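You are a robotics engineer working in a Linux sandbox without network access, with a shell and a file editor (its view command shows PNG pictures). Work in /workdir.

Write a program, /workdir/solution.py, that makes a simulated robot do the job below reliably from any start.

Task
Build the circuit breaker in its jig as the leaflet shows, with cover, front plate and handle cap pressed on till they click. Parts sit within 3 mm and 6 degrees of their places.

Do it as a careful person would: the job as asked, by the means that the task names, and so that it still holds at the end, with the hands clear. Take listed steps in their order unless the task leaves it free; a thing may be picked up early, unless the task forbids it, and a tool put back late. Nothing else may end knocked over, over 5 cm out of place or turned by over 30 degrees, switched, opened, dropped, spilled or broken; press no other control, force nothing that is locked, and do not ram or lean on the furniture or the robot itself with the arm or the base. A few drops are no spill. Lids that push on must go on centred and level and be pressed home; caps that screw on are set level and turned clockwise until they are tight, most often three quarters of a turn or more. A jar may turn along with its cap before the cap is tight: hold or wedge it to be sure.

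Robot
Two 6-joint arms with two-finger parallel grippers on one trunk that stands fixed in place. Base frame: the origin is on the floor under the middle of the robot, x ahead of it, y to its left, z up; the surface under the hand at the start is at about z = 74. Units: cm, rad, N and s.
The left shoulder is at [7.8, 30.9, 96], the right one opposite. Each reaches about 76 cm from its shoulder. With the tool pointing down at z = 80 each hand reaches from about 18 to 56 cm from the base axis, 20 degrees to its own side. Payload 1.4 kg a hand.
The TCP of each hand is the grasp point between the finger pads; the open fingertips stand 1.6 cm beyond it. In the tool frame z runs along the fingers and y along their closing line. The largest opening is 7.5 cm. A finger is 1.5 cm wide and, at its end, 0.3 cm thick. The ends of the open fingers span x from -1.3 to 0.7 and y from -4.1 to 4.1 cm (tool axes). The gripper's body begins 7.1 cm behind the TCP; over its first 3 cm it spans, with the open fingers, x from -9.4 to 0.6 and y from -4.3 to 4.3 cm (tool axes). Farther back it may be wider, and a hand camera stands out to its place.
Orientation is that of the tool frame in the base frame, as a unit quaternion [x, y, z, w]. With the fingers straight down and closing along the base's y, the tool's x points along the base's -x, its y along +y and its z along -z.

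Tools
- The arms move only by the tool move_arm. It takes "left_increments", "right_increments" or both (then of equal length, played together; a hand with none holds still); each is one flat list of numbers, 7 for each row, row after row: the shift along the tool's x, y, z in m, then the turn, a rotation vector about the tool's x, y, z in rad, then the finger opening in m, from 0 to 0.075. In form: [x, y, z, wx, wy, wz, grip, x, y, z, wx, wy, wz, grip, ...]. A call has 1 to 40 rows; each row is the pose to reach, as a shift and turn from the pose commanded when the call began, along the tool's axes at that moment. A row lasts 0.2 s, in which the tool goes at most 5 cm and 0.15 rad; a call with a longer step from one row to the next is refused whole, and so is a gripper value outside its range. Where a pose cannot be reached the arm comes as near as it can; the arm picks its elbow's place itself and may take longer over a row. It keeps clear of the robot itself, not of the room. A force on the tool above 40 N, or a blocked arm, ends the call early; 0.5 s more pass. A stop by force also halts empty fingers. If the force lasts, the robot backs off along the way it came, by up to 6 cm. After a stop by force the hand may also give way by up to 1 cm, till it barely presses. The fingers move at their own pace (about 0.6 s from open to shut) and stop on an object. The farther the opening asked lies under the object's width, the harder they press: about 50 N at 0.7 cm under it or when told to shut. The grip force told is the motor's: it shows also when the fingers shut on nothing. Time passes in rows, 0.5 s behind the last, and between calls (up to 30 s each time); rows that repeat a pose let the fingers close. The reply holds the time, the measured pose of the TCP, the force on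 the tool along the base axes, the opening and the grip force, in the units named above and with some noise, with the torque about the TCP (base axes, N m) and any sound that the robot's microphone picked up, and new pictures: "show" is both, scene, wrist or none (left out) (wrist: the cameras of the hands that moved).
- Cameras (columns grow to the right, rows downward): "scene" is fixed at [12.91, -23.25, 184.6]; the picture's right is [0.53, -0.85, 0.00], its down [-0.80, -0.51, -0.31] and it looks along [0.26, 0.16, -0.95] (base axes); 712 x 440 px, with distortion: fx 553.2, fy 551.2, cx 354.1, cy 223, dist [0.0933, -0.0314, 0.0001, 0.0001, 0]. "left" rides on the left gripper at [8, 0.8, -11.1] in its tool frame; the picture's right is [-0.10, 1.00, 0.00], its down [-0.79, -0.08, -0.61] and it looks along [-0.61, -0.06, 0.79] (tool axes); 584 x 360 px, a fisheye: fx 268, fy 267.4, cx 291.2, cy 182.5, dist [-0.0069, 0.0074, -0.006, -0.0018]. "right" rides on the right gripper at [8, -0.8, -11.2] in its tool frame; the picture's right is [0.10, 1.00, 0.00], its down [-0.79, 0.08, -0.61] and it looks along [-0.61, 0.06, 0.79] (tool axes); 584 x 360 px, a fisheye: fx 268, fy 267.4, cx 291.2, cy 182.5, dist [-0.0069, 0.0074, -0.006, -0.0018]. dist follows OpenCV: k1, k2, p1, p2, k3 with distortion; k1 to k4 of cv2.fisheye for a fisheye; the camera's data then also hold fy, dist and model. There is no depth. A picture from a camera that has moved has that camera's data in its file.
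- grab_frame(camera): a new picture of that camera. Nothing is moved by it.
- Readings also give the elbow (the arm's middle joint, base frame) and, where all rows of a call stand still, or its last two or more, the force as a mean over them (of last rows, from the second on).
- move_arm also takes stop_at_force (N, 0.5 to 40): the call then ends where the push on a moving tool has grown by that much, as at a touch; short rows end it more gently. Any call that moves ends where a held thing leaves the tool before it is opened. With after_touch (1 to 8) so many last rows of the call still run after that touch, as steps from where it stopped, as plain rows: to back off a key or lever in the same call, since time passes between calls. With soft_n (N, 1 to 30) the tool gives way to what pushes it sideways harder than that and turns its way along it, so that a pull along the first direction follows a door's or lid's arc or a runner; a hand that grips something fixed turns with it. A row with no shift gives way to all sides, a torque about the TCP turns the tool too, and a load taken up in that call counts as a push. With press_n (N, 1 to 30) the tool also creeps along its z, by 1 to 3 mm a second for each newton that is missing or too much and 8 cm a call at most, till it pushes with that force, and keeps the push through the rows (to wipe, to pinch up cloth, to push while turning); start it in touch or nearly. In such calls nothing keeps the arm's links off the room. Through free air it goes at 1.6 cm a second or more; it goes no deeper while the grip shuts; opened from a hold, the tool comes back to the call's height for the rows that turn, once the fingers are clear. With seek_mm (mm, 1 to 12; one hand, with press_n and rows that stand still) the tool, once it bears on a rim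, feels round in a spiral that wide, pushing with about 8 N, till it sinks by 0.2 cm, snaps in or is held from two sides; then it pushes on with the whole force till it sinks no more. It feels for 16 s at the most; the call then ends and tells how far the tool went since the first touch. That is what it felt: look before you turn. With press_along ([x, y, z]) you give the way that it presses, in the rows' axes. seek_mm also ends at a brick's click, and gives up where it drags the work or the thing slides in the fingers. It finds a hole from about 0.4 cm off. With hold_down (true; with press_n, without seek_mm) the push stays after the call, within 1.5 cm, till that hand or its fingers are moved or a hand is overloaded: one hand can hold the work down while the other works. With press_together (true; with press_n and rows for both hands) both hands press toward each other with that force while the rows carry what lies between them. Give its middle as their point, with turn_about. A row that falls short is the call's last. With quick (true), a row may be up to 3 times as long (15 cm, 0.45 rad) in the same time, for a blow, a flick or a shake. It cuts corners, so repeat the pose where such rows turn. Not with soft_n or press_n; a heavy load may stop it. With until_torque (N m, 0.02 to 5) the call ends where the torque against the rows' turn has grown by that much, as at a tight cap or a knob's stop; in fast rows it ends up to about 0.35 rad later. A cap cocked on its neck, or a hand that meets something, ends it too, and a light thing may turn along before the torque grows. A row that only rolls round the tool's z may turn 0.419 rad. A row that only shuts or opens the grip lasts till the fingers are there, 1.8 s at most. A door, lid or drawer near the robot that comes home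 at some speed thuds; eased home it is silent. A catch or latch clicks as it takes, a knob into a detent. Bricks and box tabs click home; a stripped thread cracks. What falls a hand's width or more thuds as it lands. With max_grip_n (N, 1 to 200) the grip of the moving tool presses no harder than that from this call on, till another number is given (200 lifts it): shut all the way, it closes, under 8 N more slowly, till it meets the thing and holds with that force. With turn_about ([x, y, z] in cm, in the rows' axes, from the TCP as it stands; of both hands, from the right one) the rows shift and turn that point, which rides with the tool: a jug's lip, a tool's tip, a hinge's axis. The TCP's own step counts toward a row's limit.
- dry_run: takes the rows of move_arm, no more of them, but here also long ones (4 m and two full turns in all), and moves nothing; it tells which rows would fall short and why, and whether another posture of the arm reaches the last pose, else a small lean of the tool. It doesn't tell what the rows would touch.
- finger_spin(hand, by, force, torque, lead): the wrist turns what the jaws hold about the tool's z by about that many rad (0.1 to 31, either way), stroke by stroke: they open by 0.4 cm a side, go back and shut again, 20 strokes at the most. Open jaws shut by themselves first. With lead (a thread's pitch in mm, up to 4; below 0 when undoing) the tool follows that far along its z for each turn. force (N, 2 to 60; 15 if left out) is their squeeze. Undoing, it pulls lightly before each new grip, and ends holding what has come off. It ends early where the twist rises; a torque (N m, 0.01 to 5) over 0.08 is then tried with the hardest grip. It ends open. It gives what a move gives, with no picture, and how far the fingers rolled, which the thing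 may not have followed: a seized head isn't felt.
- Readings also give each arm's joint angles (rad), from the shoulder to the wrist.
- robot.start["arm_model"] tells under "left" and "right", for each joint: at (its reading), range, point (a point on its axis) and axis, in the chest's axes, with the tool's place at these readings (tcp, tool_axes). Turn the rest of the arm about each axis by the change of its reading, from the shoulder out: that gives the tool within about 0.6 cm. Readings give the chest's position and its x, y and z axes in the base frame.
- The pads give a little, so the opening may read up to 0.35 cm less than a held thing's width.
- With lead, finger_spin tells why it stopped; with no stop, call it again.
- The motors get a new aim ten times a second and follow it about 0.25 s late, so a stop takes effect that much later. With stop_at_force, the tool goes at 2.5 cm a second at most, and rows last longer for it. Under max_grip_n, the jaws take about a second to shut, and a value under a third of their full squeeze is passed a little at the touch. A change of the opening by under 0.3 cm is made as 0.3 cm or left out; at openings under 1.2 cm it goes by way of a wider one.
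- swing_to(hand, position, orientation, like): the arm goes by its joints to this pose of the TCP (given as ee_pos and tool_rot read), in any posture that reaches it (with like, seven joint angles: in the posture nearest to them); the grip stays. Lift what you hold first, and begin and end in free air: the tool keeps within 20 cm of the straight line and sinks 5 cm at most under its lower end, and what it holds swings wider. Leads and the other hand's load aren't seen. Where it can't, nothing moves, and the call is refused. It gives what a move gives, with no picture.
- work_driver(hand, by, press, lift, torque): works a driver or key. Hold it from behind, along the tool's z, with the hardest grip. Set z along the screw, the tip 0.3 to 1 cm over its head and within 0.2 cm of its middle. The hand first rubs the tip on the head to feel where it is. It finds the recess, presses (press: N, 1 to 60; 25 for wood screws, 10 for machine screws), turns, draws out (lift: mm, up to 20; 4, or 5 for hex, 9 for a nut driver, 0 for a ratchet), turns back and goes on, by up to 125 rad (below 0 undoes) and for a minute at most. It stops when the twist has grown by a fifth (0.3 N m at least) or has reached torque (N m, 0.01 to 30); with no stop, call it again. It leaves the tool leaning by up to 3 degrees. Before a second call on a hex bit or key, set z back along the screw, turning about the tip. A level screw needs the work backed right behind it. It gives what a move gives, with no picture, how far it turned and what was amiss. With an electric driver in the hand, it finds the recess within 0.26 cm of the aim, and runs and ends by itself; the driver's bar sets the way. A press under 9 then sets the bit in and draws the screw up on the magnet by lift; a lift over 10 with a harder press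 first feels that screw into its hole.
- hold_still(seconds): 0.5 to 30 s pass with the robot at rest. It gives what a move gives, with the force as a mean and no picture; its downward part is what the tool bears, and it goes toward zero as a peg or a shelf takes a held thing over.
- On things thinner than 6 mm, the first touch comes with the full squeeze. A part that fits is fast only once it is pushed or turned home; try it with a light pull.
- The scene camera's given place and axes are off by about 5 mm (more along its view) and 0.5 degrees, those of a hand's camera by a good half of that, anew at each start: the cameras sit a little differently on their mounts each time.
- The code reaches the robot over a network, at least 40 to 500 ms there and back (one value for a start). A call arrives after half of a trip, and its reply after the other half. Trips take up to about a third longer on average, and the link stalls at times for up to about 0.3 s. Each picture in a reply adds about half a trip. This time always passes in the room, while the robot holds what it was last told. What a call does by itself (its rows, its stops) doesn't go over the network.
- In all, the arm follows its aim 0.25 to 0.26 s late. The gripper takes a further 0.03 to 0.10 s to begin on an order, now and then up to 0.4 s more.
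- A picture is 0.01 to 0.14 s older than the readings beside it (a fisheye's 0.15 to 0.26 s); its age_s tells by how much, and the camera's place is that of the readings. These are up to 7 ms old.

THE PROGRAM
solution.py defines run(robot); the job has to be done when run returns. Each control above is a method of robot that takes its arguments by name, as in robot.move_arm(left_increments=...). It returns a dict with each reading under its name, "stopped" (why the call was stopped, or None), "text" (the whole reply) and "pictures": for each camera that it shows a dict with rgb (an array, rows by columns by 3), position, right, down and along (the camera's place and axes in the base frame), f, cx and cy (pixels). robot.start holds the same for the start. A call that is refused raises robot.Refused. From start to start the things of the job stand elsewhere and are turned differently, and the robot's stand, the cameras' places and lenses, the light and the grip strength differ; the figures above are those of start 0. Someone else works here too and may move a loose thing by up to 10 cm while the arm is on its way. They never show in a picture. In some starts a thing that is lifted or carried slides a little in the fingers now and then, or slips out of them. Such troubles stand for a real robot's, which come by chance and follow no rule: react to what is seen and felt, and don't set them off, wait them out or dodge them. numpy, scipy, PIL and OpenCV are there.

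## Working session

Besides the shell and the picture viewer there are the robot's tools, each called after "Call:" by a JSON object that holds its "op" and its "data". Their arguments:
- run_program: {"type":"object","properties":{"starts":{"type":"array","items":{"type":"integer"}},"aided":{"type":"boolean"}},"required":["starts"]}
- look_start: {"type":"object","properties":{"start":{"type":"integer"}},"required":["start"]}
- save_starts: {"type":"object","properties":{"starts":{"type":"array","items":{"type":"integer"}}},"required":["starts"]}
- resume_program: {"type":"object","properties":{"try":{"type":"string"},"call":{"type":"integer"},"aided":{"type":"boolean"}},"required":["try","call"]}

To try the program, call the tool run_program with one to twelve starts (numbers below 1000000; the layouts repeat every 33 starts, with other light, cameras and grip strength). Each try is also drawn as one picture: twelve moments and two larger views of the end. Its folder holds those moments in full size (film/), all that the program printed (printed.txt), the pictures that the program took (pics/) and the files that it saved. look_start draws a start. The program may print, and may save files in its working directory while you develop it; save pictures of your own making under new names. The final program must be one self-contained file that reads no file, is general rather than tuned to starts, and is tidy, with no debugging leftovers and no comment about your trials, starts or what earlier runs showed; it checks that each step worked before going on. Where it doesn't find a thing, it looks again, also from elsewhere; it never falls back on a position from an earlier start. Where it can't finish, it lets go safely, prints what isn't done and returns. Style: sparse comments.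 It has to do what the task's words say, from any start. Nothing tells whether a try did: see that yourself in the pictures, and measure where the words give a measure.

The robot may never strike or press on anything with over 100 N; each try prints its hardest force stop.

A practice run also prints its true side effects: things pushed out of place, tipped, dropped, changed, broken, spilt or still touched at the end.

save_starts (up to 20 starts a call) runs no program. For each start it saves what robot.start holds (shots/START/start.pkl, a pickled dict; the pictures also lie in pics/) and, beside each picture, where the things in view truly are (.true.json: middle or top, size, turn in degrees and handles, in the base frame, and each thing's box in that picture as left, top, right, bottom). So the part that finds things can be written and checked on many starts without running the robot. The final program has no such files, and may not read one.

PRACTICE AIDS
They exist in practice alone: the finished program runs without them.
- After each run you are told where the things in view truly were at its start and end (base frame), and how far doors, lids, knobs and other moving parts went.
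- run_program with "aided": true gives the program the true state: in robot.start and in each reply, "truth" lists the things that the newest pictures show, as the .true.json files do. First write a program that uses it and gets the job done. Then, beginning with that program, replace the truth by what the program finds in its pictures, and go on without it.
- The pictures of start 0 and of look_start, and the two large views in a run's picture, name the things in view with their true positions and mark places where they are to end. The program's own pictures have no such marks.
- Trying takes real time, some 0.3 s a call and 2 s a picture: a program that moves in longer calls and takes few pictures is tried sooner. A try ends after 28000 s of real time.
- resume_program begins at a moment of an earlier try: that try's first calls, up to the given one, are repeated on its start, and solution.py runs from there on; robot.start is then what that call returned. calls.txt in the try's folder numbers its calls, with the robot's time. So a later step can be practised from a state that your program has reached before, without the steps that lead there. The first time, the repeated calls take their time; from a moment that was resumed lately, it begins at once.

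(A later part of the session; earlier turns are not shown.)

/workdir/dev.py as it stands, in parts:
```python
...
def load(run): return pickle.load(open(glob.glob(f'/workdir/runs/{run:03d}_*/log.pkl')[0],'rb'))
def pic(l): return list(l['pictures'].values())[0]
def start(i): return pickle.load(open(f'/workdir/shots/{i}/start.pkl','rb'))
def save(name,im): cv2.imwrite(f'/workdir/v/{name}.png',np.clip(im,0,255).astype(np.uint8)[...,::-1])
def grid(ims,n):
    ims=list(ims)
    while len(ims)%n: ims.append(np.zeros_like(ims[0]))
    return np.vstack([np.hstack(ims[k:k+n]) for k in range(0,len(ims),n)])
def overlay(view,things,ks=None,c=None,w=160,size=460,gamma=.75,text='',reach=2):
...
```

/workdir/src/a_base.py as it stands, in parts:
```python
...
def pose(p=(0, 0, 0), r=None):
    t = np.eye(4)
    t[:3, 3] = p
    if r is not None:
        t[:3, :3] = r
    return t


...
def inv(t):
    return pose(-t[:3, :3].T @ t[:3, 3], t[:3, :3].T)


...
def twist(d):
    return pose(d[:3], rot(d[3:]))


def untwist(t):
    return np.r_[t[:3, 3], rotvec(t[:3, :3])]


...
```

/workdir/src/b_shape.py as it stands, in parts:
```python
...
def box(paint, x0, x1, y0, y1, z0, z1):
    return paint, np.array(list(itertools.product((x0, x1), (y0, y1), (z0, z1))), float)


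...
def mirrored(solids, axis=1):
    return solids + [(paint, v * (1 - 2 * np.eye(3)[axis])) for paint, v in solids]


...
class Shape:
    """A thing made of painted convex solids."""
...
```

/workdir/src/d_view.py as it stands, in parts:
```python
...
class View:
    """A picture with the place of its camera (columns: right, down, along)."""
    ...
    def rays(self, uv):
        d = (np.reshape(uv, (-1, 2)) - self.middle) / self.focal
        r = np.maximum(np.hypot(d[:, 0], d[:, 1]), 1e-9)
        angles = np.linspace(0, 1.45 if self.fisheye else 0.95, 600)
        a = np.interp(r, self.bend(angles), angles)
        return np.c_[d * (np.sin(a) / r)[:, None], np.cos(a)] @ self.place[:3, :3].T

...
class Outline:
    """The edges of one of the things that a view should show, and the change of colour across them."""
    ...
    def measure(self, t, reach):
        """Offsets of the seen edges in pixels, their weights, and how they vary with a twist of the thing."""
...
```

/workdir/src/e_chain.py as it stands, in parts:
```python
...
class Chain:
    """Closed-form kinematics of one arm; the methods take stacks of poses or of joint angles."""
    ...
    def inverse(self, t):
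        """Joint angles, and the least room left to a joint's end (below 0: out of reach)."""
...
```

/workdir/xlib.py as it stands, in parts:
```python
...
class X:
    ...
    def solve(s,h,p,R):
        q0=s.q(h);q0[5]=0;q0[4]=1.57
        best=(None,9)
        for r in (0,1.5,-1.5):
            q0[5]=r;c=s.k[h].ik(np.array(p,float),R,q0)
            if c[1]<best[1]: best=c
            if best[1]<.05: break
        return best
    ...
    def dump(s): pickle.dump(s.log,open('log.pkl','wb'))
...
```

Call:
{"op": "run_program", "data": {"starts": [37]}}

```text
start 37: the program ran to its end; ended at 142 s after 140 calls; force stops 0; side effects: none; picture: runs/009_start37/film.png
truly, at the start (base frame, cm): fixed contact middle [32.7, 38.0, 75.7], turned 149.0 degrees; splitter pack middle [58.4, 6.3, 76.0], turned 155.0 degrees; trip unit middle [59.2, -4.9, 76.2], turned -78.0 degrees; fixed contact middle [59.3, 14.7, 75.7], turned 8.0 degrees; splitter pack middle [45.6, 38.3, 76.0], turned 177.0 degrees; trip unit middle [49.9, -28.2, 76.2], turned 28.0 degrees; fixed contact middle [57.0, 39.4, 75.7], turned -152.0 degrees; splitter pack middle [45.9, 5.8, 76.0], turned 0.0 degrees; trip unit middle [50.1, -21.0, 76.2], turned 156.0 degrees; contact crossbar middle [33.7, 21.0, 75.3], turned -8.0 degrees; toggle mechanism middle [44.6, 13.6, 77.8], turned 72.0 degrees; alarm switch middle [53.7, -44.8, 75.1], turned 144.0 degrees; shunt release middle [57.9, -30.4, 75.1], turned 60.0 degrees; phase barrier middle [41.1, 29.0, 77.3], turned 0.0 degrees; phase barrier middle [43.7, 29.0, 77.3], turned 0.0 degrees; phase barrier middle [46.3, 29.0, 77.3], turned 0.0 degrees
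truly, at the end (base frame, cm): fixed contact middle [32.7, 38.0, 75.7], turned 149.0 degrees; splitter pack middle [58.4, 6.3, 76.0], turned 155.0 degrees; trip unit middle [59.2, -4.9, 76.2], turned -78.0 degrees; fixed contact middle [59.3, 14.7, 75.7], turned 8.0 degrees; splitter pack middle [45.6, 38.3, 76.0], turned 177.0 degrees; trip unit middle [49.9, -28.2, 76.2], turned 28.0 degrees; fixed contact middle [57.0, 39.4, 75.7], turned -152.0 degrees; splitter pack middle [45.9, 5.8, 76.0], turned 0.0 degrees; trip unit middle [50.1, -21.0, 76.2], turned 156.0 degrees; contact crossbar middle [33.7, 21.0, 75.3], turned -8.0 degrees; toggle mechanism middle [44.6, 13.6, 77.8], turned 72.0 degrees; alarm switch middle [53.7, -44.8, 75.1], turned 144.0 degrees; shunt release middle [57.9, -30.4, 75.1], turned 60.0 degrees; phase barrier middle [41.1, 29.0, 77.3], turned 0.0 degrees; phase barrier middle [43.7, 29.0, 77.3], turned 0.0 degrees; phase barrier middle [46.3, 29.0, 77.3], turned 0.0 degrees
```

```bash
cd /workdir && cat > an1.py <<'E'
from dev import *
import matplotlib; matplotlib.use('Agg'); import matplotlib.pyplot as plt
L=load(9);st=start(37)
fig,ax=plt.subplots(4,6,figsize=(20,11))
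for k,h in enumerate(('left','right')):
    c=Chain(st,h);M=[l for l in L if l['h']==h and 'q' in l]
    qc=np.array([l['q'] for l in M]);qm=np.array([c.inverse(l['read'])[0] for l in M]);e=(qc-qm)*1000
    n=sum(l['tag'] in('to','rand','still','dither') for l in M)
    for j in range(6):
        ax[2*k,j].plot((qc[:n,j]-qc[0,j])*1000,(qm[:n,j]-qc[0,j])*1000,'.-');ax[2*k,j].grid();ax[2*k+1,j].plot(e[:,j],'.-');ax[2*k+1,j].grid()
plt.tight_layout();plt.savefig('v/a.png',dpi=80)
E
python3 an1.py
```

```text
Traceback (most recent call last):
  File "/workdir/an1.py", line 2, in <module>
    import matplotlib; matplotlib.use('Agg'); import matplotlib.pyplot as plt
    ^^^^^^^^^^^^^^^^^
ModuleNotFoundError: No module named 'matplotlib'
```

```bash
cd /workdir && cat >> dev.py <<'E'
def plot(series,w=320,h=240,title='',line=True):
    im=np.full((h,w,3),255,np.uint8);X=np.concatenate([np.asarray(s[0],float) for s in series]);Y=np.concatenate([np.asarray(s[1],float) for s in series])
    x0,x1,y0,y1=X.min(),X.max()+1e-9,Y.min(),Y.max()+1e-9
    f=lambda x,y:(int(35+(x-x0)/(x1-x0)*(w-45)),int(h-20-(y-y0)/(y1-y0)*(h-40)))
    if y0<0<y1: cv2.line(im,f(x0,0),f(x1,0),(190,190,190))
    if x0<0<x1: cv2.line(im,f(0,y0),f(0,y1),(190,190,190))
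    for (x,y),c in zip(series,[(0,0,220),(220,0,0),(0,150,0),(200,120,0),(150,0,150),(0,0,0)]*5):
        p=[f(a,b) for a,b in zip(x,y)]
        for a,b in zip(p,p[1:]):
            if line: cv2.line(im,a,b,tuple((k+400)//3 for k in c),1,cv2.LINE_AA)
        for a in p: cv2.circle(im,a,2,c,-1)
    for t,p in ((f'{y1:.3g}',(0,22)),(f'{y0:.3g}',(0,h-20)),(f'{x0:.3g}',(30,h-4)),(f'{x1:.3g}',(w-40,h-4)),(title,(60,12))): cv2.putText(im,t,p,0,.4,(0,0,0))
    return im
E
cat > an1.py <<'E'
from dev import *
L=load(9);st=start(37);ims=[]
for k,h in enumerate(('left','right')):
    c=Chain(st,h);M=[l for l in L if l['h']==h and 'q' in l]
    qc=np.array([l['q'] for l in M]);qm=np.array([c.inverse(l['read'])[0] for l in M]);e=(qc-qm)*1000
    n=sum(l['tag'] in('to','rand','still','dither') for l in M)
    ims+=[plot([((qc[:n,j]-qc[0,j])*1000,(qm[:n,j]-qc[0,j])*1000)],title=f'{h} j{j+1} meas vs cmd') for j in range(6)]
    ims+=[plot([(range(len(e)),e[:,j])],title='cmd-meas') for j in range(6)]
save('a',grid(ims,6))
E
python3 an1.py
```

```text
(no output)
```

View /workdir/v/a.png

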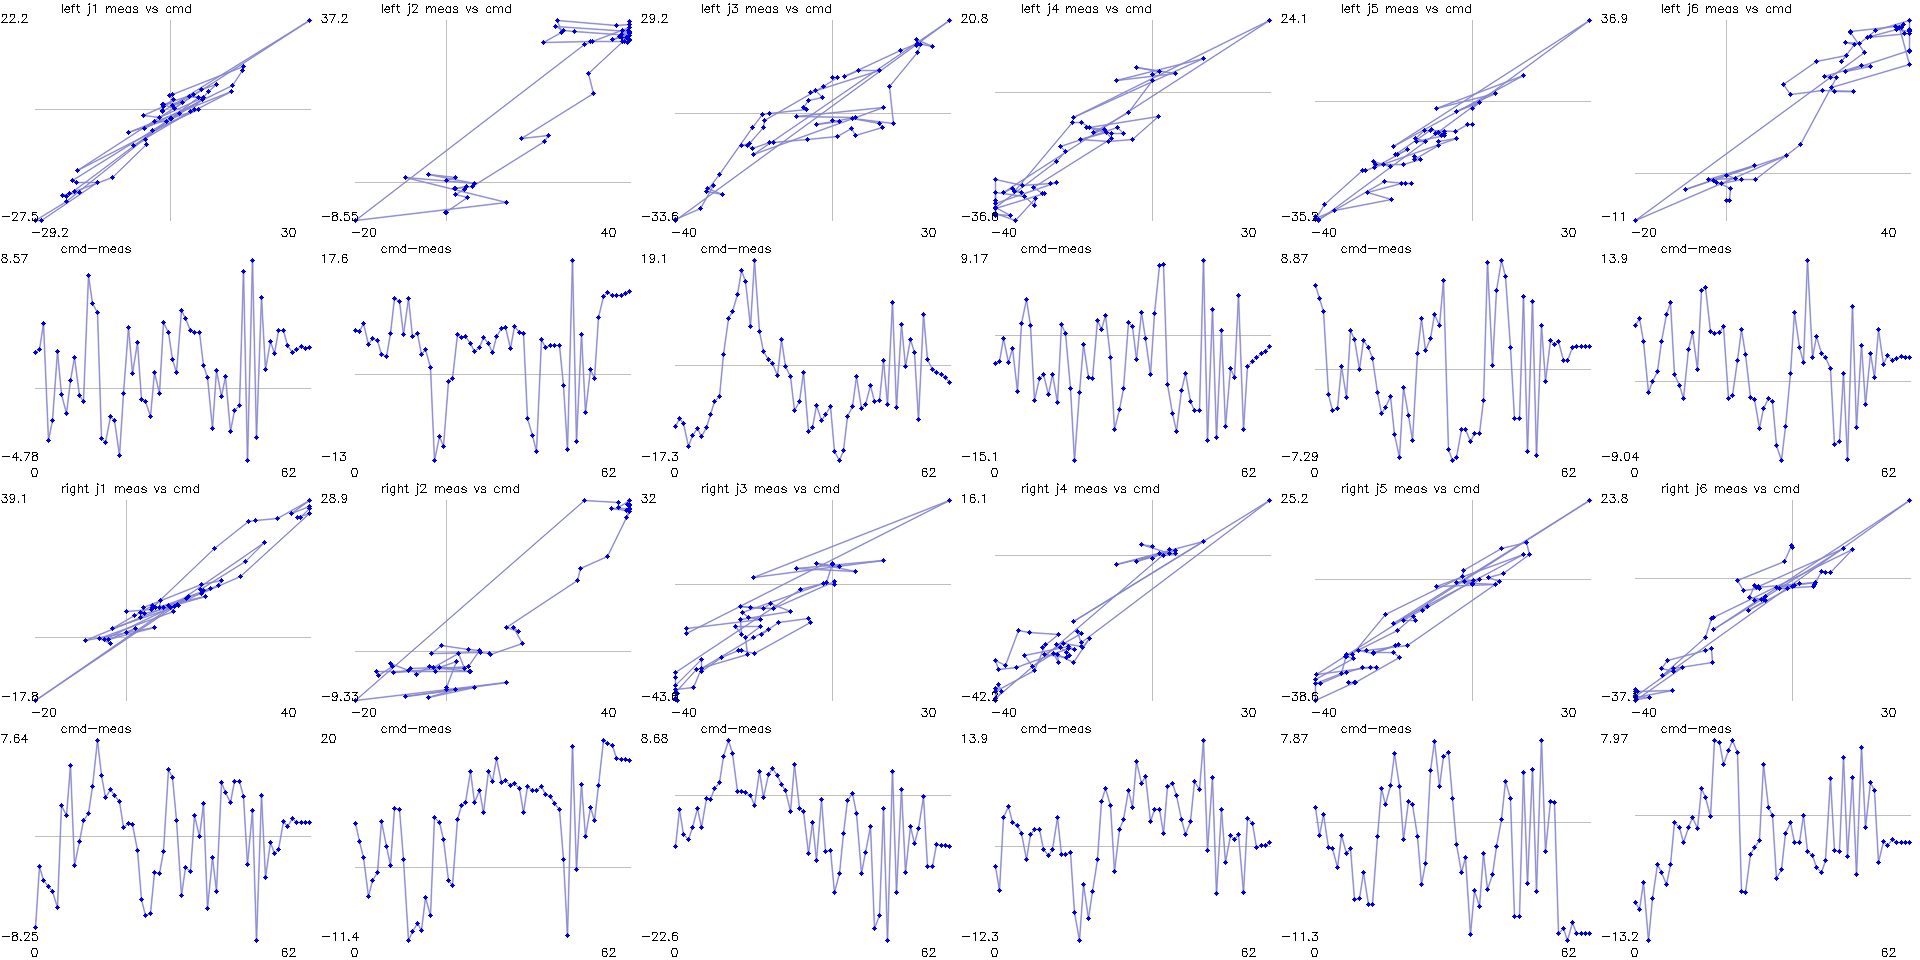

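```bash
cd /workdir && cat > an1.py <<'E'
from dev import *
from scipy.optimize import least_squares
L=load(9);st=start(37);ims=[]
for k,h in enumerate(('left','right')):
    c=Chain(st,h);M=[l for l in L if l['h']==h and 'q' in l]
    sense=np.array([-1,1,1,1,-1,-1]) if h=='left' else np.ones(6)
    qc=np.array([l['q'] for l in M]);qi=np.array([c.inverse(l['read'])[0] for l in M])
    qj=np.array([l['r'][h+'_joint angles'] for l in M])[:,[0,1,3,4,5,6]]*sense;qm=qj+np.mean(qi-qj,0)
    print('ik-j',(qi-qm).std(0)*1000)
    e=(qc-qm)*1000
    n=sum(l['tag'] in('to','rand','still','dither') for l in M)
    ims+=[plot([((qc[:n,j]-qc[0,j])*1000,(qm[:n,j]-qc[0,j])*1000)],title=f'{h} j{j+1} meas vs cmd') for j in range(6)]
    x=(qc[1:n]-qm[:n-1])*1000;y=np.diff(qm[:n],axis=0)*1000
    ims+=[plot([(np.clip(x[:,j],-30,30)[0::2],e[1:n,j][0::2]),(np.clip(x[:,j],-30,30)[1::2],e[1:n,j][1::2])],title='err after vs err before',line=False) for j in range(6)]
    print([l['r'][h+'_ee_pos'] for l in M[-7:]]);print([l['r'][h+'_tool_rot'] for l in M[-7:]]);print([l['r'][h+'_joint angles'] for l in M[-7:]])
save('a',grid(ims,6))
E
python3 an1.py
```

```text
ik-j [0.754 1.04  1.454 1.302 0.804 1.038]
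[[36.29, 52.02, 80.64], [36.18, 51.99, 80.48], [36.11, 51.99, 80.43], [36.11, 51.98, 80.42], [36.11, 51.97, 80.41], [36.1, 51.97, 80.41], [36.09, 51.96, 80.4]]
[[0.001, 1.0, 0.003, 0.004], [0.0, 1.0, 0.003, 0.004], [0.0, 1.0, 0.003, 0.003], [0.0, 1.0, 0.003, 0.003], [0.0, 1.0, 0.003, 0.003], [0.0, 1.0, 0.003, 0.003], [0.0, 1.0, 0.003, 0.003]]
[[-0.565, 0.679, 0.0, 1.62, 0.833, 1.573, -0.567], [-0.565, 0.679, 0.0, 1.627, 0.827, 1.573, -0.567], [-0.567, 0.679, 0.0, 1.63, 0.824, 1.573, -0.567], [-0.565, 0.679, 0.0, 1.63, 0.824, 1.573, -0.567], [-0.565, 0.679, 0.0, 1.63, 0.824, 1.573, -0.567], [-0.565, 0.679, 0.0, 1.63, 0.824, 1.573, -0.567], [-0.565, 0.681, 0.0, 1.63, 0.824, 1.573, -0.567]]
ik-j [0.846 1.034 1.676 1.509 1.018 0.966]
[[42.01, -56.26, 80.89], [41.92, -56.2, 80.61], [41.9, -56.19, 80.59], [41.9, -56.19, 80.59], [41.9, -56.19, 80.58], [41.9, -56.19, 80.58], [41.9, -56.19, 80.57]]
[[0.002, 1.0, -0.008, 0.003], [0.002, 1.0, -0.008, 0.002], [0.002, 1.0, -0.007, 0.002], [0.002, 1.0, -0.007, 0.001], [0.002, 1.0, -0.007, 0.001], [0.002, 1.0, -0.007, 0.001], [0.002, 1.0, -0.007, 0.001]]
[[-0.572, 0.951, 0.0, 1.115, 1.061, 1.581, -0.571], [-0.572, 0.951, 0.0, 1.127, 1.052, 1.581, -0.569], [-0.572, 0.953, 0.0, 1.127, 1.052, 1.581, -0.569], [-0.572, 0.953, 0.0, 1.127, 1.052, 1.581, -0.569], [-0.572, 0.953, 0.0, 1.127, 1.052, 1.581, -0.569], [-0.572, 0.953, 0.0, 1.126, 1.052, 1.581, -0.569], [-0.572, 0.953, 0.0, 1.126, 1.052, 1.581, -0.569]]
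```

View /workdir/v/a.png

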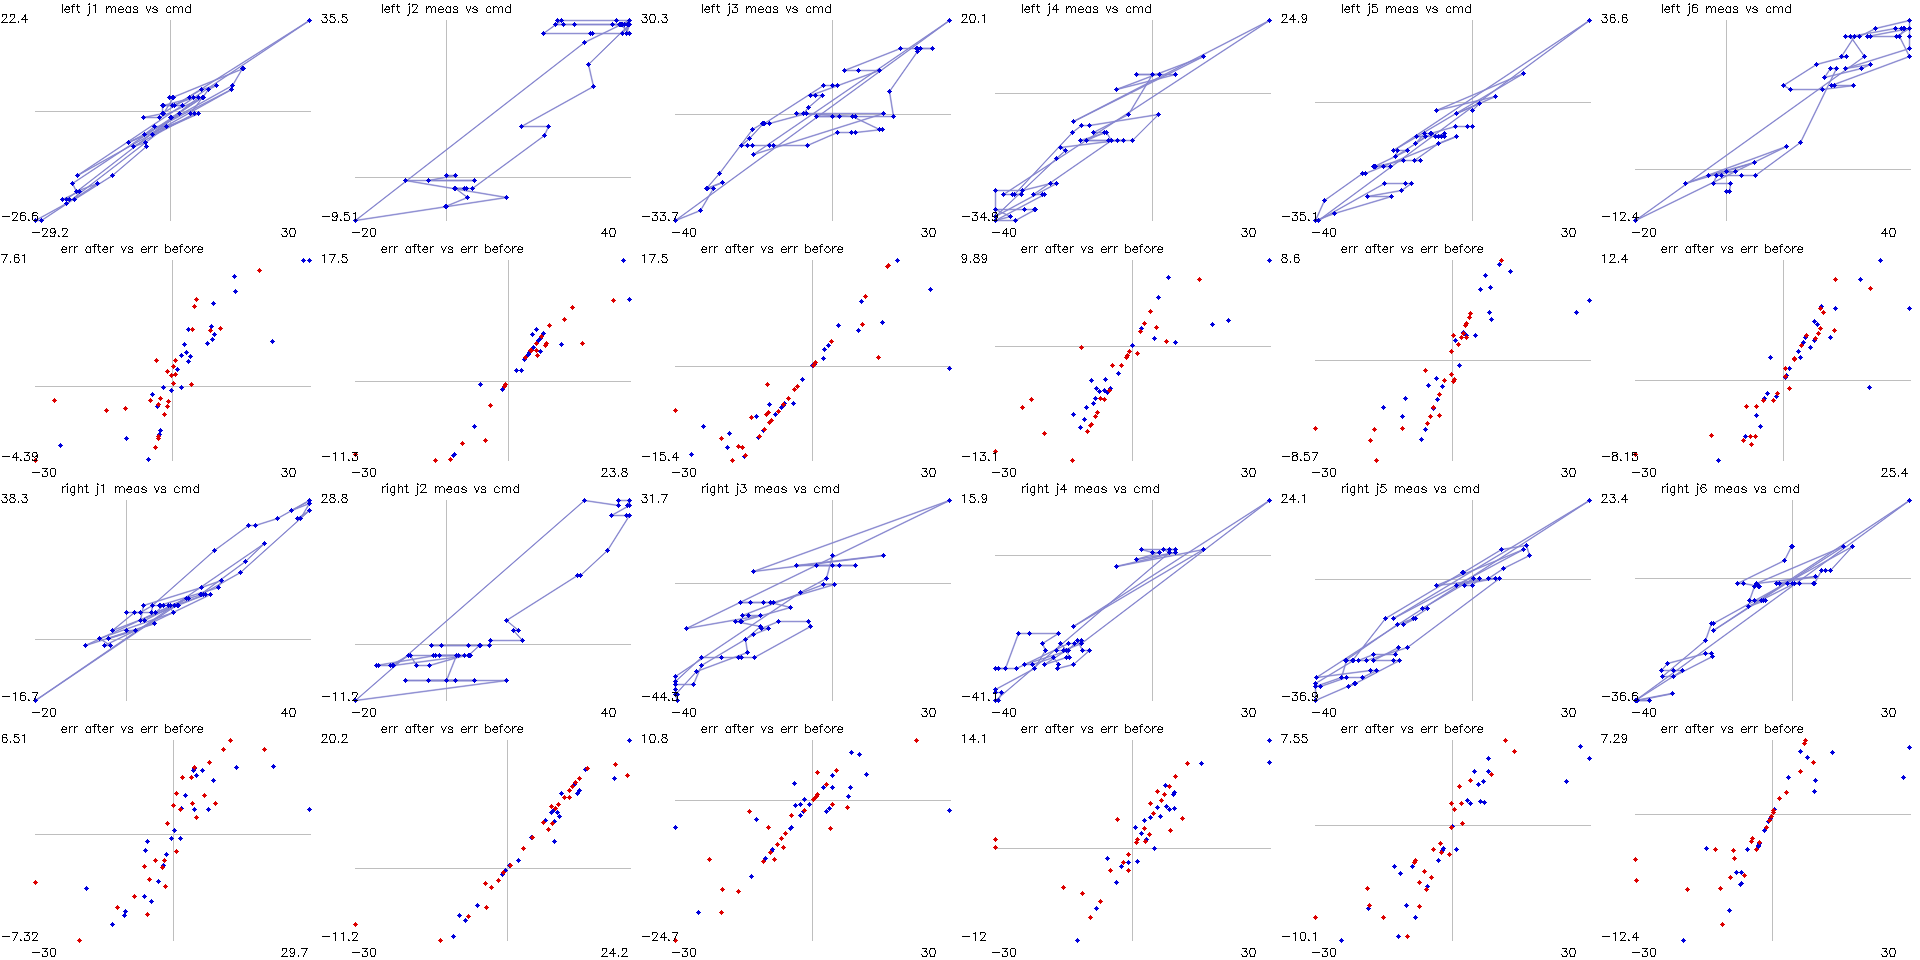

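```bash
cd /workdir && python3 - <<'E'
from dev import *
L=[l for l in load(9) if l['tag']=='finger']
ims=[np.clip((pic(l)['rgb']/255)**.6*255,0,255) for l in L]
print([l['opening'] for l in L])
save('a',grid([ims[k] for k in (0,2,4,6,7,9,11,13,12)],3))
save('b',cv2.resize(np.hstack([ims[7][120:,60:292],ims[11][120:,170:412]]),None,fx=4,fy=4,interpolation=cv2.INTER_CUBIC))
E
```

```text
[7.51, 6.0, 4.49, 2.99, 2.0, 0.99, 0.0, 7.51, 6.0, 4.49, 2.99, 2.0, 0.99, 0.0]
```

View /workdir/v/a.png

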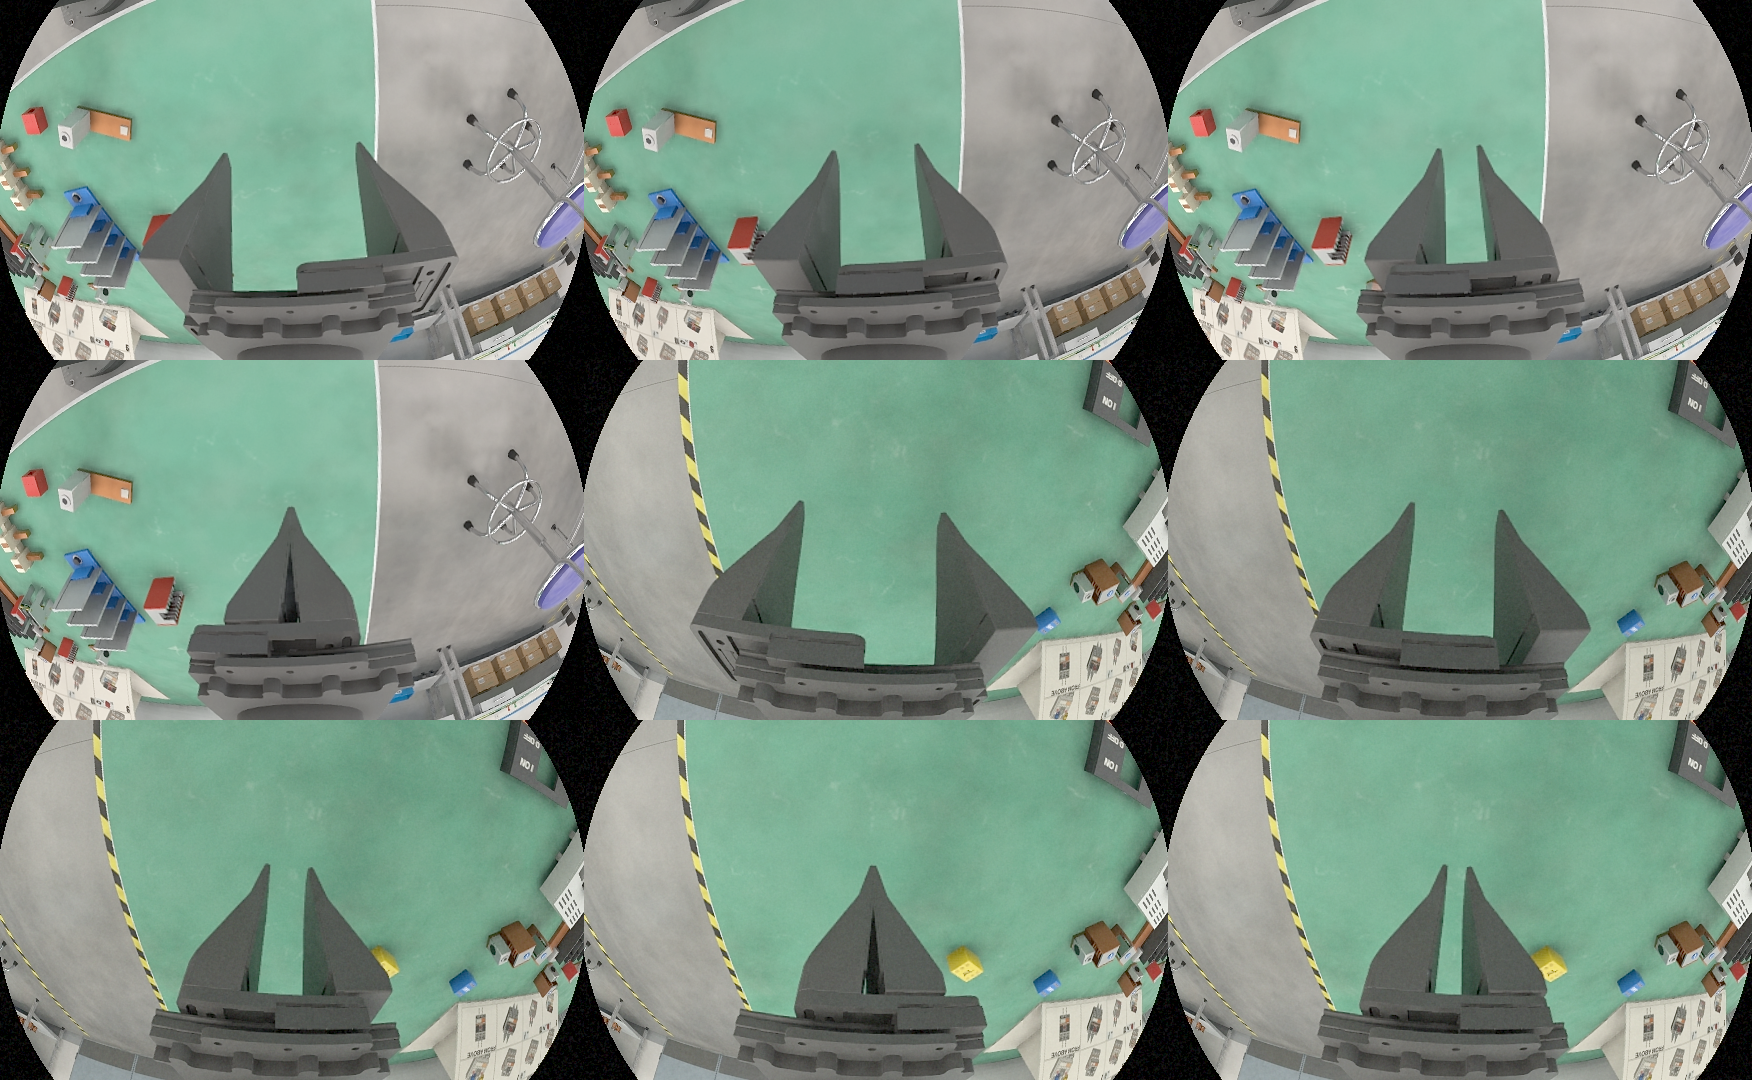

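View /workdir/v/b.png

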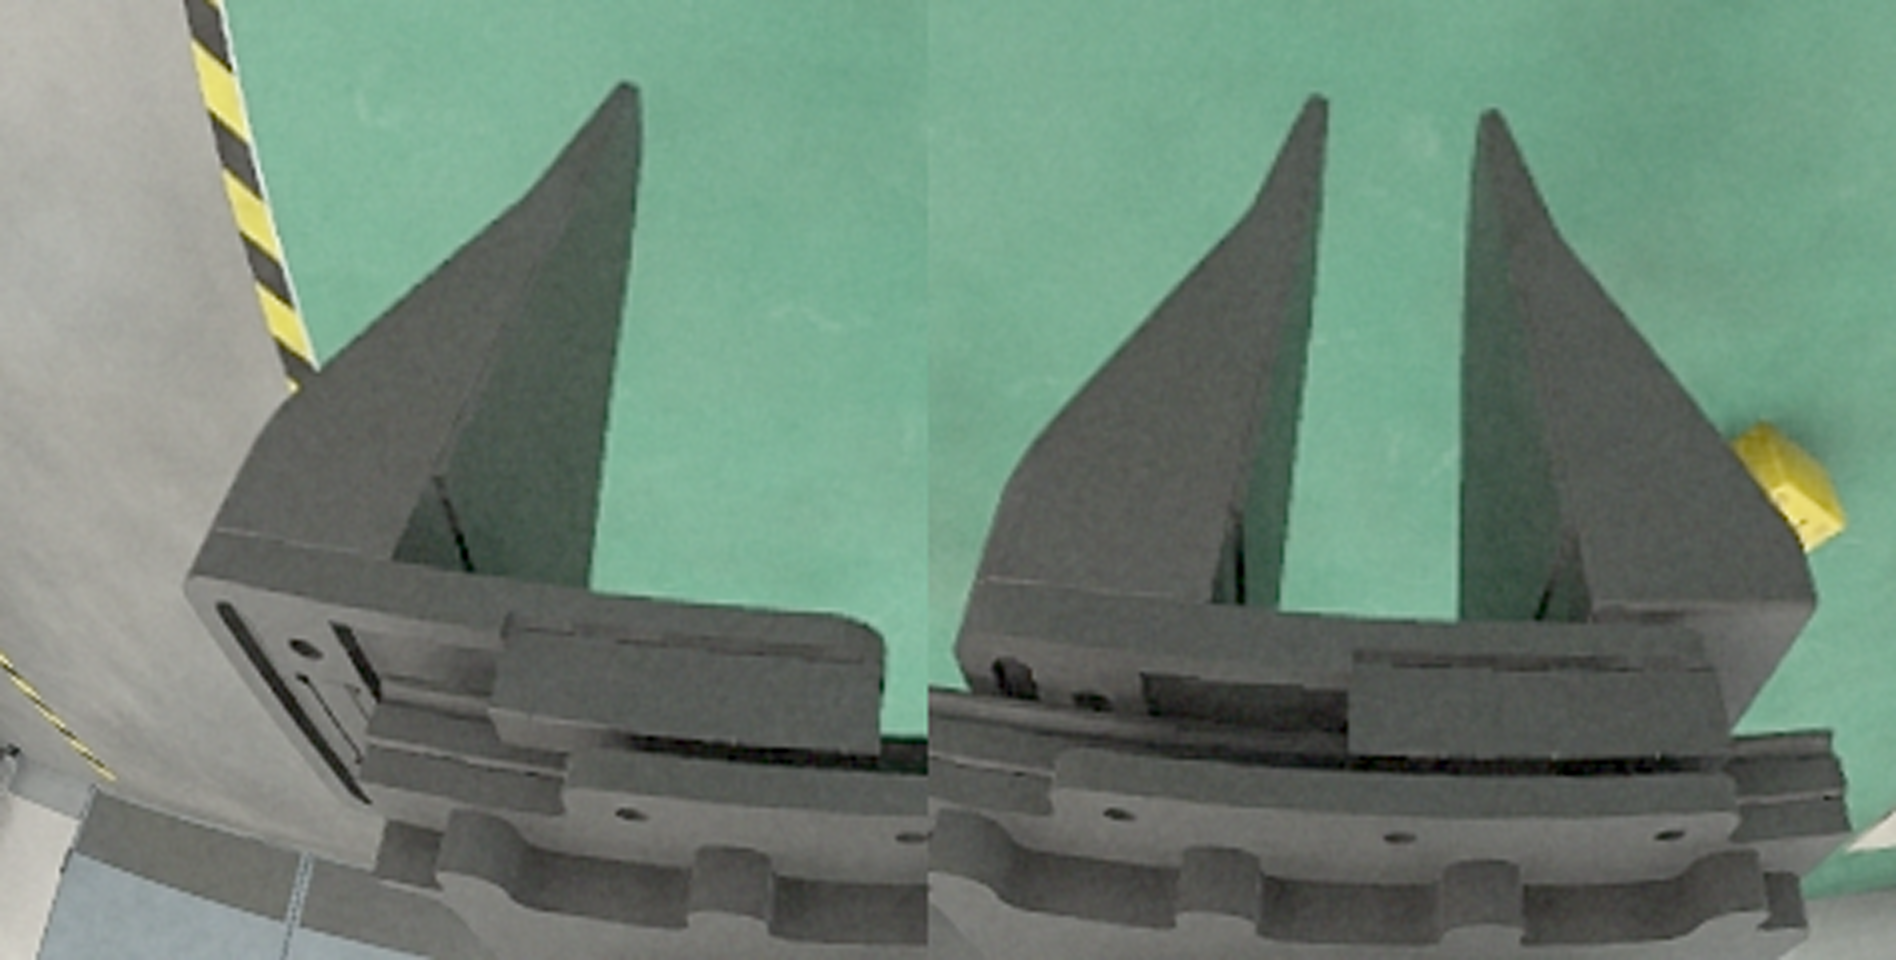

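```bash
cd /workdir && python3 - <<'E'
from dev import *
L=[l for l in load(9) if l['tag']=='finger']
def ray(l,uv):
    v=View(pic(l));v.place=inv(l['read'])@v.told
    return v.place[:3,3]+(0,l['opening']/2,0),v.rays(np.array(uv,float))[0]
for n,a,b in (('tip',(216.7,140.5),(267.5,143.7)),('k1',(190.7,170),(250.5,172)),('k2',(128.7,223),(193,236)),('root',(114.2,252.5),(182.5,264.5)),('nroot',(158.2,260),(241,270.5)),('nk',(170,239.5),(247.2,247.5))):
    A=0;B=0
    for o,d in (ray(L[7],a),ray(L[11],b)):
        M=np.eye(3)-np.outer(d,d);A=A+M;B=B+M@o
    print(n,np.linalg.solve(A,B))
for uv in ((220.2,157.5),(207.5,267.5),(219,143)):
    o,d=ray(L[7],uv);print(o-d*o[1]/d[1])
E
```

```text
tip [ 0.912 -0.34   1.278]
k1 [ 1.02  -0.887 -1.627]
k2 [ 0.662 -2.588 -5.077]
root [ 0.561 -2.663 -6.389]
nroot [ 0.937 -0.629 -6.588]
nk [ 0.823 -0.548 -5.577]
[0.319 0.    0.514]
[-3.046 -0.    -4.063]
[ 1.248 -0.     0.425]
```

```bash
cd /workdir && cat > fitfinger.py <<'E'
from ba import *
FP=dict(z0=1.6,z1=.8,z2=-1.3,z3=-4.7,z4=-6.1,n0=.65,n4=.7,f0=.1,f1=-.4,f3=-4.,t0=.22,t2=.8,t3=2.55,t4=2.6,i2=.02,i4=.5,i0=0.)
def fing(p,opening,paint='black'):
    g=type('P',(),p);Z=[g.z0,g.z1,g.z2,g.z3,g.z4];S=[]
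    lin=lambda z,za,a,zb,b:a+(b-a)*(z-za)/(zb-za)
    for k,z in enumerate(Z):
        n=lin(z,g.z0,g.n0,g.z4,g.n4);f=g.f0 if k==0 else lin(z,g.z1,g.f1,g.z3,g.f3)
        t=[g.t0,lin(z,g.z0,g.t0,g.z2,g.t2),g.t2,g.t3,g.t4][k];i=lin(z,g.z0,g.i0,g.z2,g.i2) if k<2 else lin(z,g.z2,g.i2,g.z4,g.i4)
        S.append([(x,y+opening/2,z) for x in (n,f) for y in (i,t)])
    return mirrored([(paint,np.array(a+b)) for a,b in zip(S,S[1:])])
BODY=Shape([box('finger',-9.4,.8,-5,5,-11,-6.1)])
def bundle2(build,P,obs,free,rounds,step=.2,sigP=.3):
    P=dict(P);P0=dict(P)
    for r in rounds:
        M=[];cache={}
        for o in obs:
            a=o['arg']
            if a not in cache:
                sh=Shape(build(P,a),step);D=[]
                for n in free:
                    Q=dict(P);Q[n]+=1e-3;dv=(np.vstack([v for _,v in build(Q,a)])-sh.points)/1e-3
                    D.append(dv[sh.ends[:,0]]*(1-sh.share)+dv[sh.ends[:,1]]*sh.share)
                cache[a]=sh,np.array(D)
            sh,D=cache[a];o['sh']=sh
            ol=Outline(o['view'],[(sh,o['T']),(BODY,o['T'])],0);off,w,J=ol.measure(o['T'],r)
            M.append((off,w,J,np.einsum('pnk,nk->np',D[:,ol.index],J[:,:3])))
        dp=np.zeros(len(free));ds=[np.zeros(6) for o in obs];sp=np.full(len(free),sigP)
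        for it in range(6):
            A=np.diag(1/sp**2);b=-np.array([P[n]-P0[n] for n in free])/sp**2;K=[]
            for (off,w,J,G),d,o in zip(M,ds,obs):
                e=off-J@d-G@dp;ww=w/(1+(e/(r*(.6 if it<2 else .3)))**2)**2
                W=np.diag(1/np.array(o['sig'])**2);e0=untwist(inv(o['T0'])@o['T'])
                H=np.linalg.inv(J.T@(ww[:,None]*J)+W);B=J.T@(ww[:,None]*G);g=J.T@(ww*off)-W@e0
                A+=G.T@(ww[:,None]*G)-B.T@H@B;b+=G.T@(ww*off)-B.T@H@g;K.append((H,B,g));o['cov']=H
            dp=np.linalg.solve(A,b);ds=[H@(g-B@dp) for H,B,g in K]
        for n,x in zip(free,dp): P[n]+=x
        for o,d in zip(obs,ds): o['T']=o['T']@twist(d)
        es=[(off-J@d-G@dp)[w>0] for (off,w,J,G),d in zip(M,ds)]
        print('reach',r,'median',np.median(np.abs(np.concatenate(es))).round(3),np.mean([(np.abs(e)<1).sum()/len(m[0]) for e,m in zip(es,M)]).round(2))
    sd=np.sqrt(np.diag(np.linalg.inv(A)))
    print(', '.join(f"{n}={P[n]:.2f}"+('?' if s>.04 else '') for n,s in zip(free,sd)))
    return P
if __name__=='__main__':
    obs=[]
    def add(p,T,op):
        v=View(p);v.place=inv(T)@v.told
        obs.append(dict(view=v,T=np.eye(4),T0=np.eye(4),arg=round(op,1),sig=(.3,.3,.3,.006,.006,.006)))
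    for l in load(9):
        if l['tag']=='finger': add(pic(l),l['read'],l['opening'])
    for s in range(36):
        st=start(s)
        for h in ('left','right'): add(st['pictures'][h],pose(st[h+'_ee_pos'],Rotation.from_quat(st[h+'_tool_rot']).as_matrix()),7.5)
    P=bundle2(fing,FP,obs,[k for k in FP if k not in ('z4','i0')],(10,8,6,4,3,2,2))
    d=np.array([untwist(o['T']) for o in obs]);d[:,3:]*=57.3
    print(d[:14]);print(d[14::2].mean(0),d[15::2].mean(0),d[14:].std(0));print(np.sqrt(np.diag(obs[0]['cov'])))
    m=np.array([o['view'].place[:3,3] for o in obs[14:]]);print(m[0::2].mean(0),m[0::2].std(0),m[1::2].mean(0))
    save('a',grid([overlay(o['view'],[(o['sh'],o['T']),(BODY,o['T'])],[0],c=(292,200),w=340,size=620) for o in [obs[k] for k in (0,3,6,7,20,41)]],3))
    pickle.dump(P,open('fit_finger.pkl','wb'))
E
python3 fitfinger.py
```

```text
reach 10 median 0.388 0.69
reach 8 median 0.302 0.8
reach 6 median 0.25 0.81
reach 4 median 0.227 0.82
reach 3 median 0.213 0.81
reach 2 median 0.194 0.8
reach 2 median 0.191 0.81
z0=1.63, z1=1.63, z2=-0.61, z3=-4.73, n0=0.66, n4=0.50?, f0=0.10?, f1=-0.47, f3=-5.78?, t0=0.31, t2=0.66, t3=2.44, t4=2.48, i2=0.02, i4=0.34
[[-0.273  0.011  0.628 -0.217  0.188  0.055]
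 [-0.272  0.026  0.578 -0.301  0.157  0.016]
 [-0.264  0.013  0.573 -0.283  0.102  0.016]
 [-0.232  0.007  0.478 -0.292  0.07  -0.041]
 [-0.211  0.015  0.422 -0.332  0.08  -0.208]
 [ 0.027  0.037 -0.02  -0.387  0.021 -0.192]
 [-0.235  0.002  0.139 -0.088 -0.026  0.024]
 [ 0.268 -0.181 -0.346  0.327 -0.014 -0.042]
 [ 0.254 -0.185 -0.317  0.34  -0.02   0.041]
 [ 0.256 -0.186 -0.363  0.419  0.065 -0.064]
 [ 0.267 -0.181 -0.372  0.401  0.047  0.037]
 [ 0.249 -0.186 -0.37   0.44   0.076  0.105]
 [ 0.307 -0.193 -0.489  0.434  0.048  0.036]
 [-0.041 -0.152 -0.281  0.287 -0.132  0.011]]
[-0.061 -0.093  0.03  -0.042  0.    -0.021] [ 0.001  0.004 -0.087  0.21   0.049  0.022] [0.26  0.172 0.3   0.188 0.09  0.103]
[0.014 0.012 0.02  0.003 0.004 0.004]
[  8.008   0.781 -11.001] [0.017 0.016 0.024] [  8.006  -0.779 -11.123]
```

View /workdir/v/a.png

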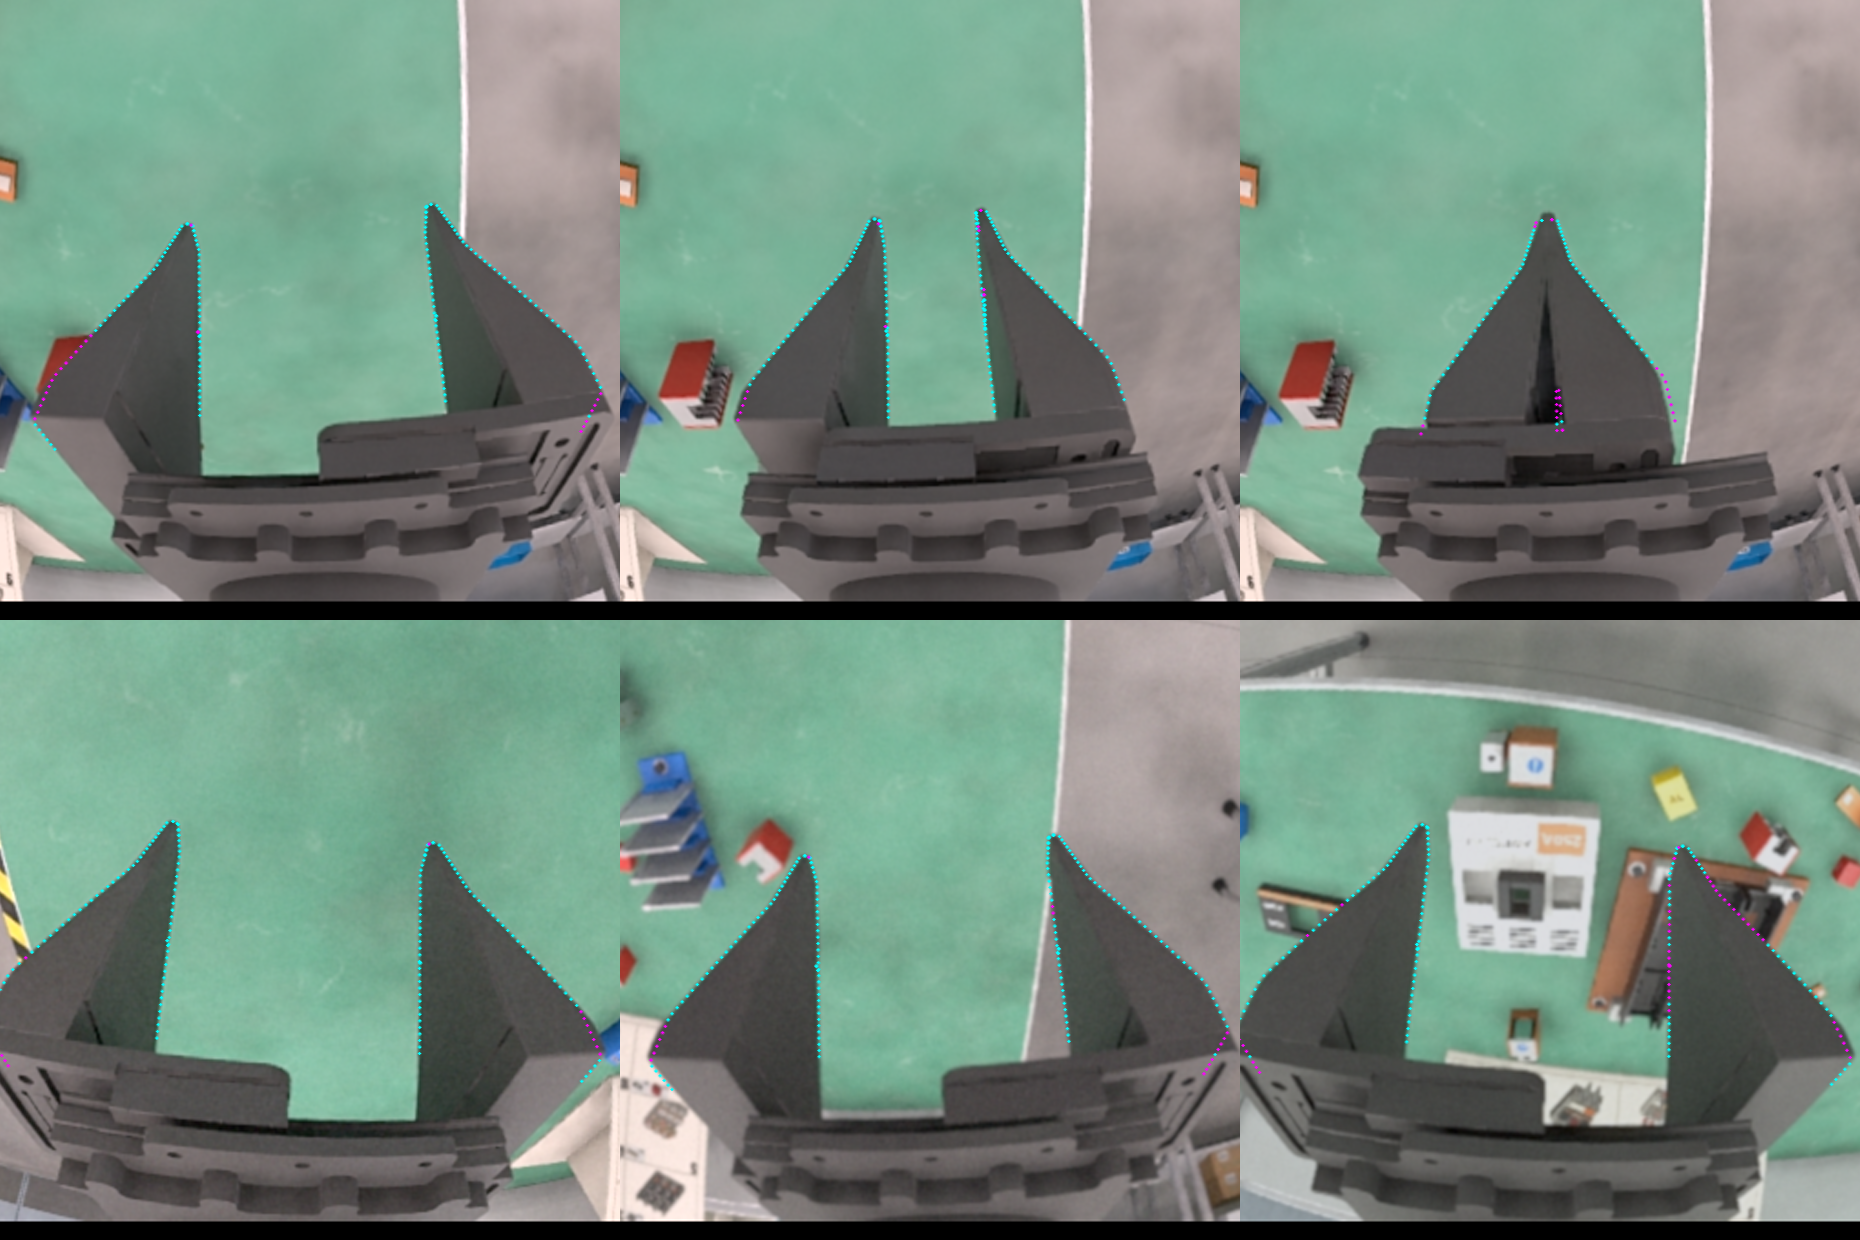

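```bash
cd /workdir
python3 - <<'E'
from dev import *
L=load(5)
print([(l['tag'],list(l['pictures'])) for l in L])
save('a',grid([pic(l)['rgb'] for l in L][:12],3))
E
```

```text
[('23', ['right']), ('23', ['right']), ('22', ['right']), ('22', ['right']), ('21', ['right']), ('21', ['right']), ('20', ['right']), ('20', ['right']), ('10', ['right']), ('10', ['right']), ('11', ['right']), ('11', ['right']), ('12', ['right']), ('12', ['right']), ('13', ['right']), ('13', ['right']), ('03', ['right']), ('03', ['right']), ('02', ['right']), ('02', ['right']), ('01', ['right']), ('01', ['right']), ('00', ['right']), ('00', ['right'])]
```

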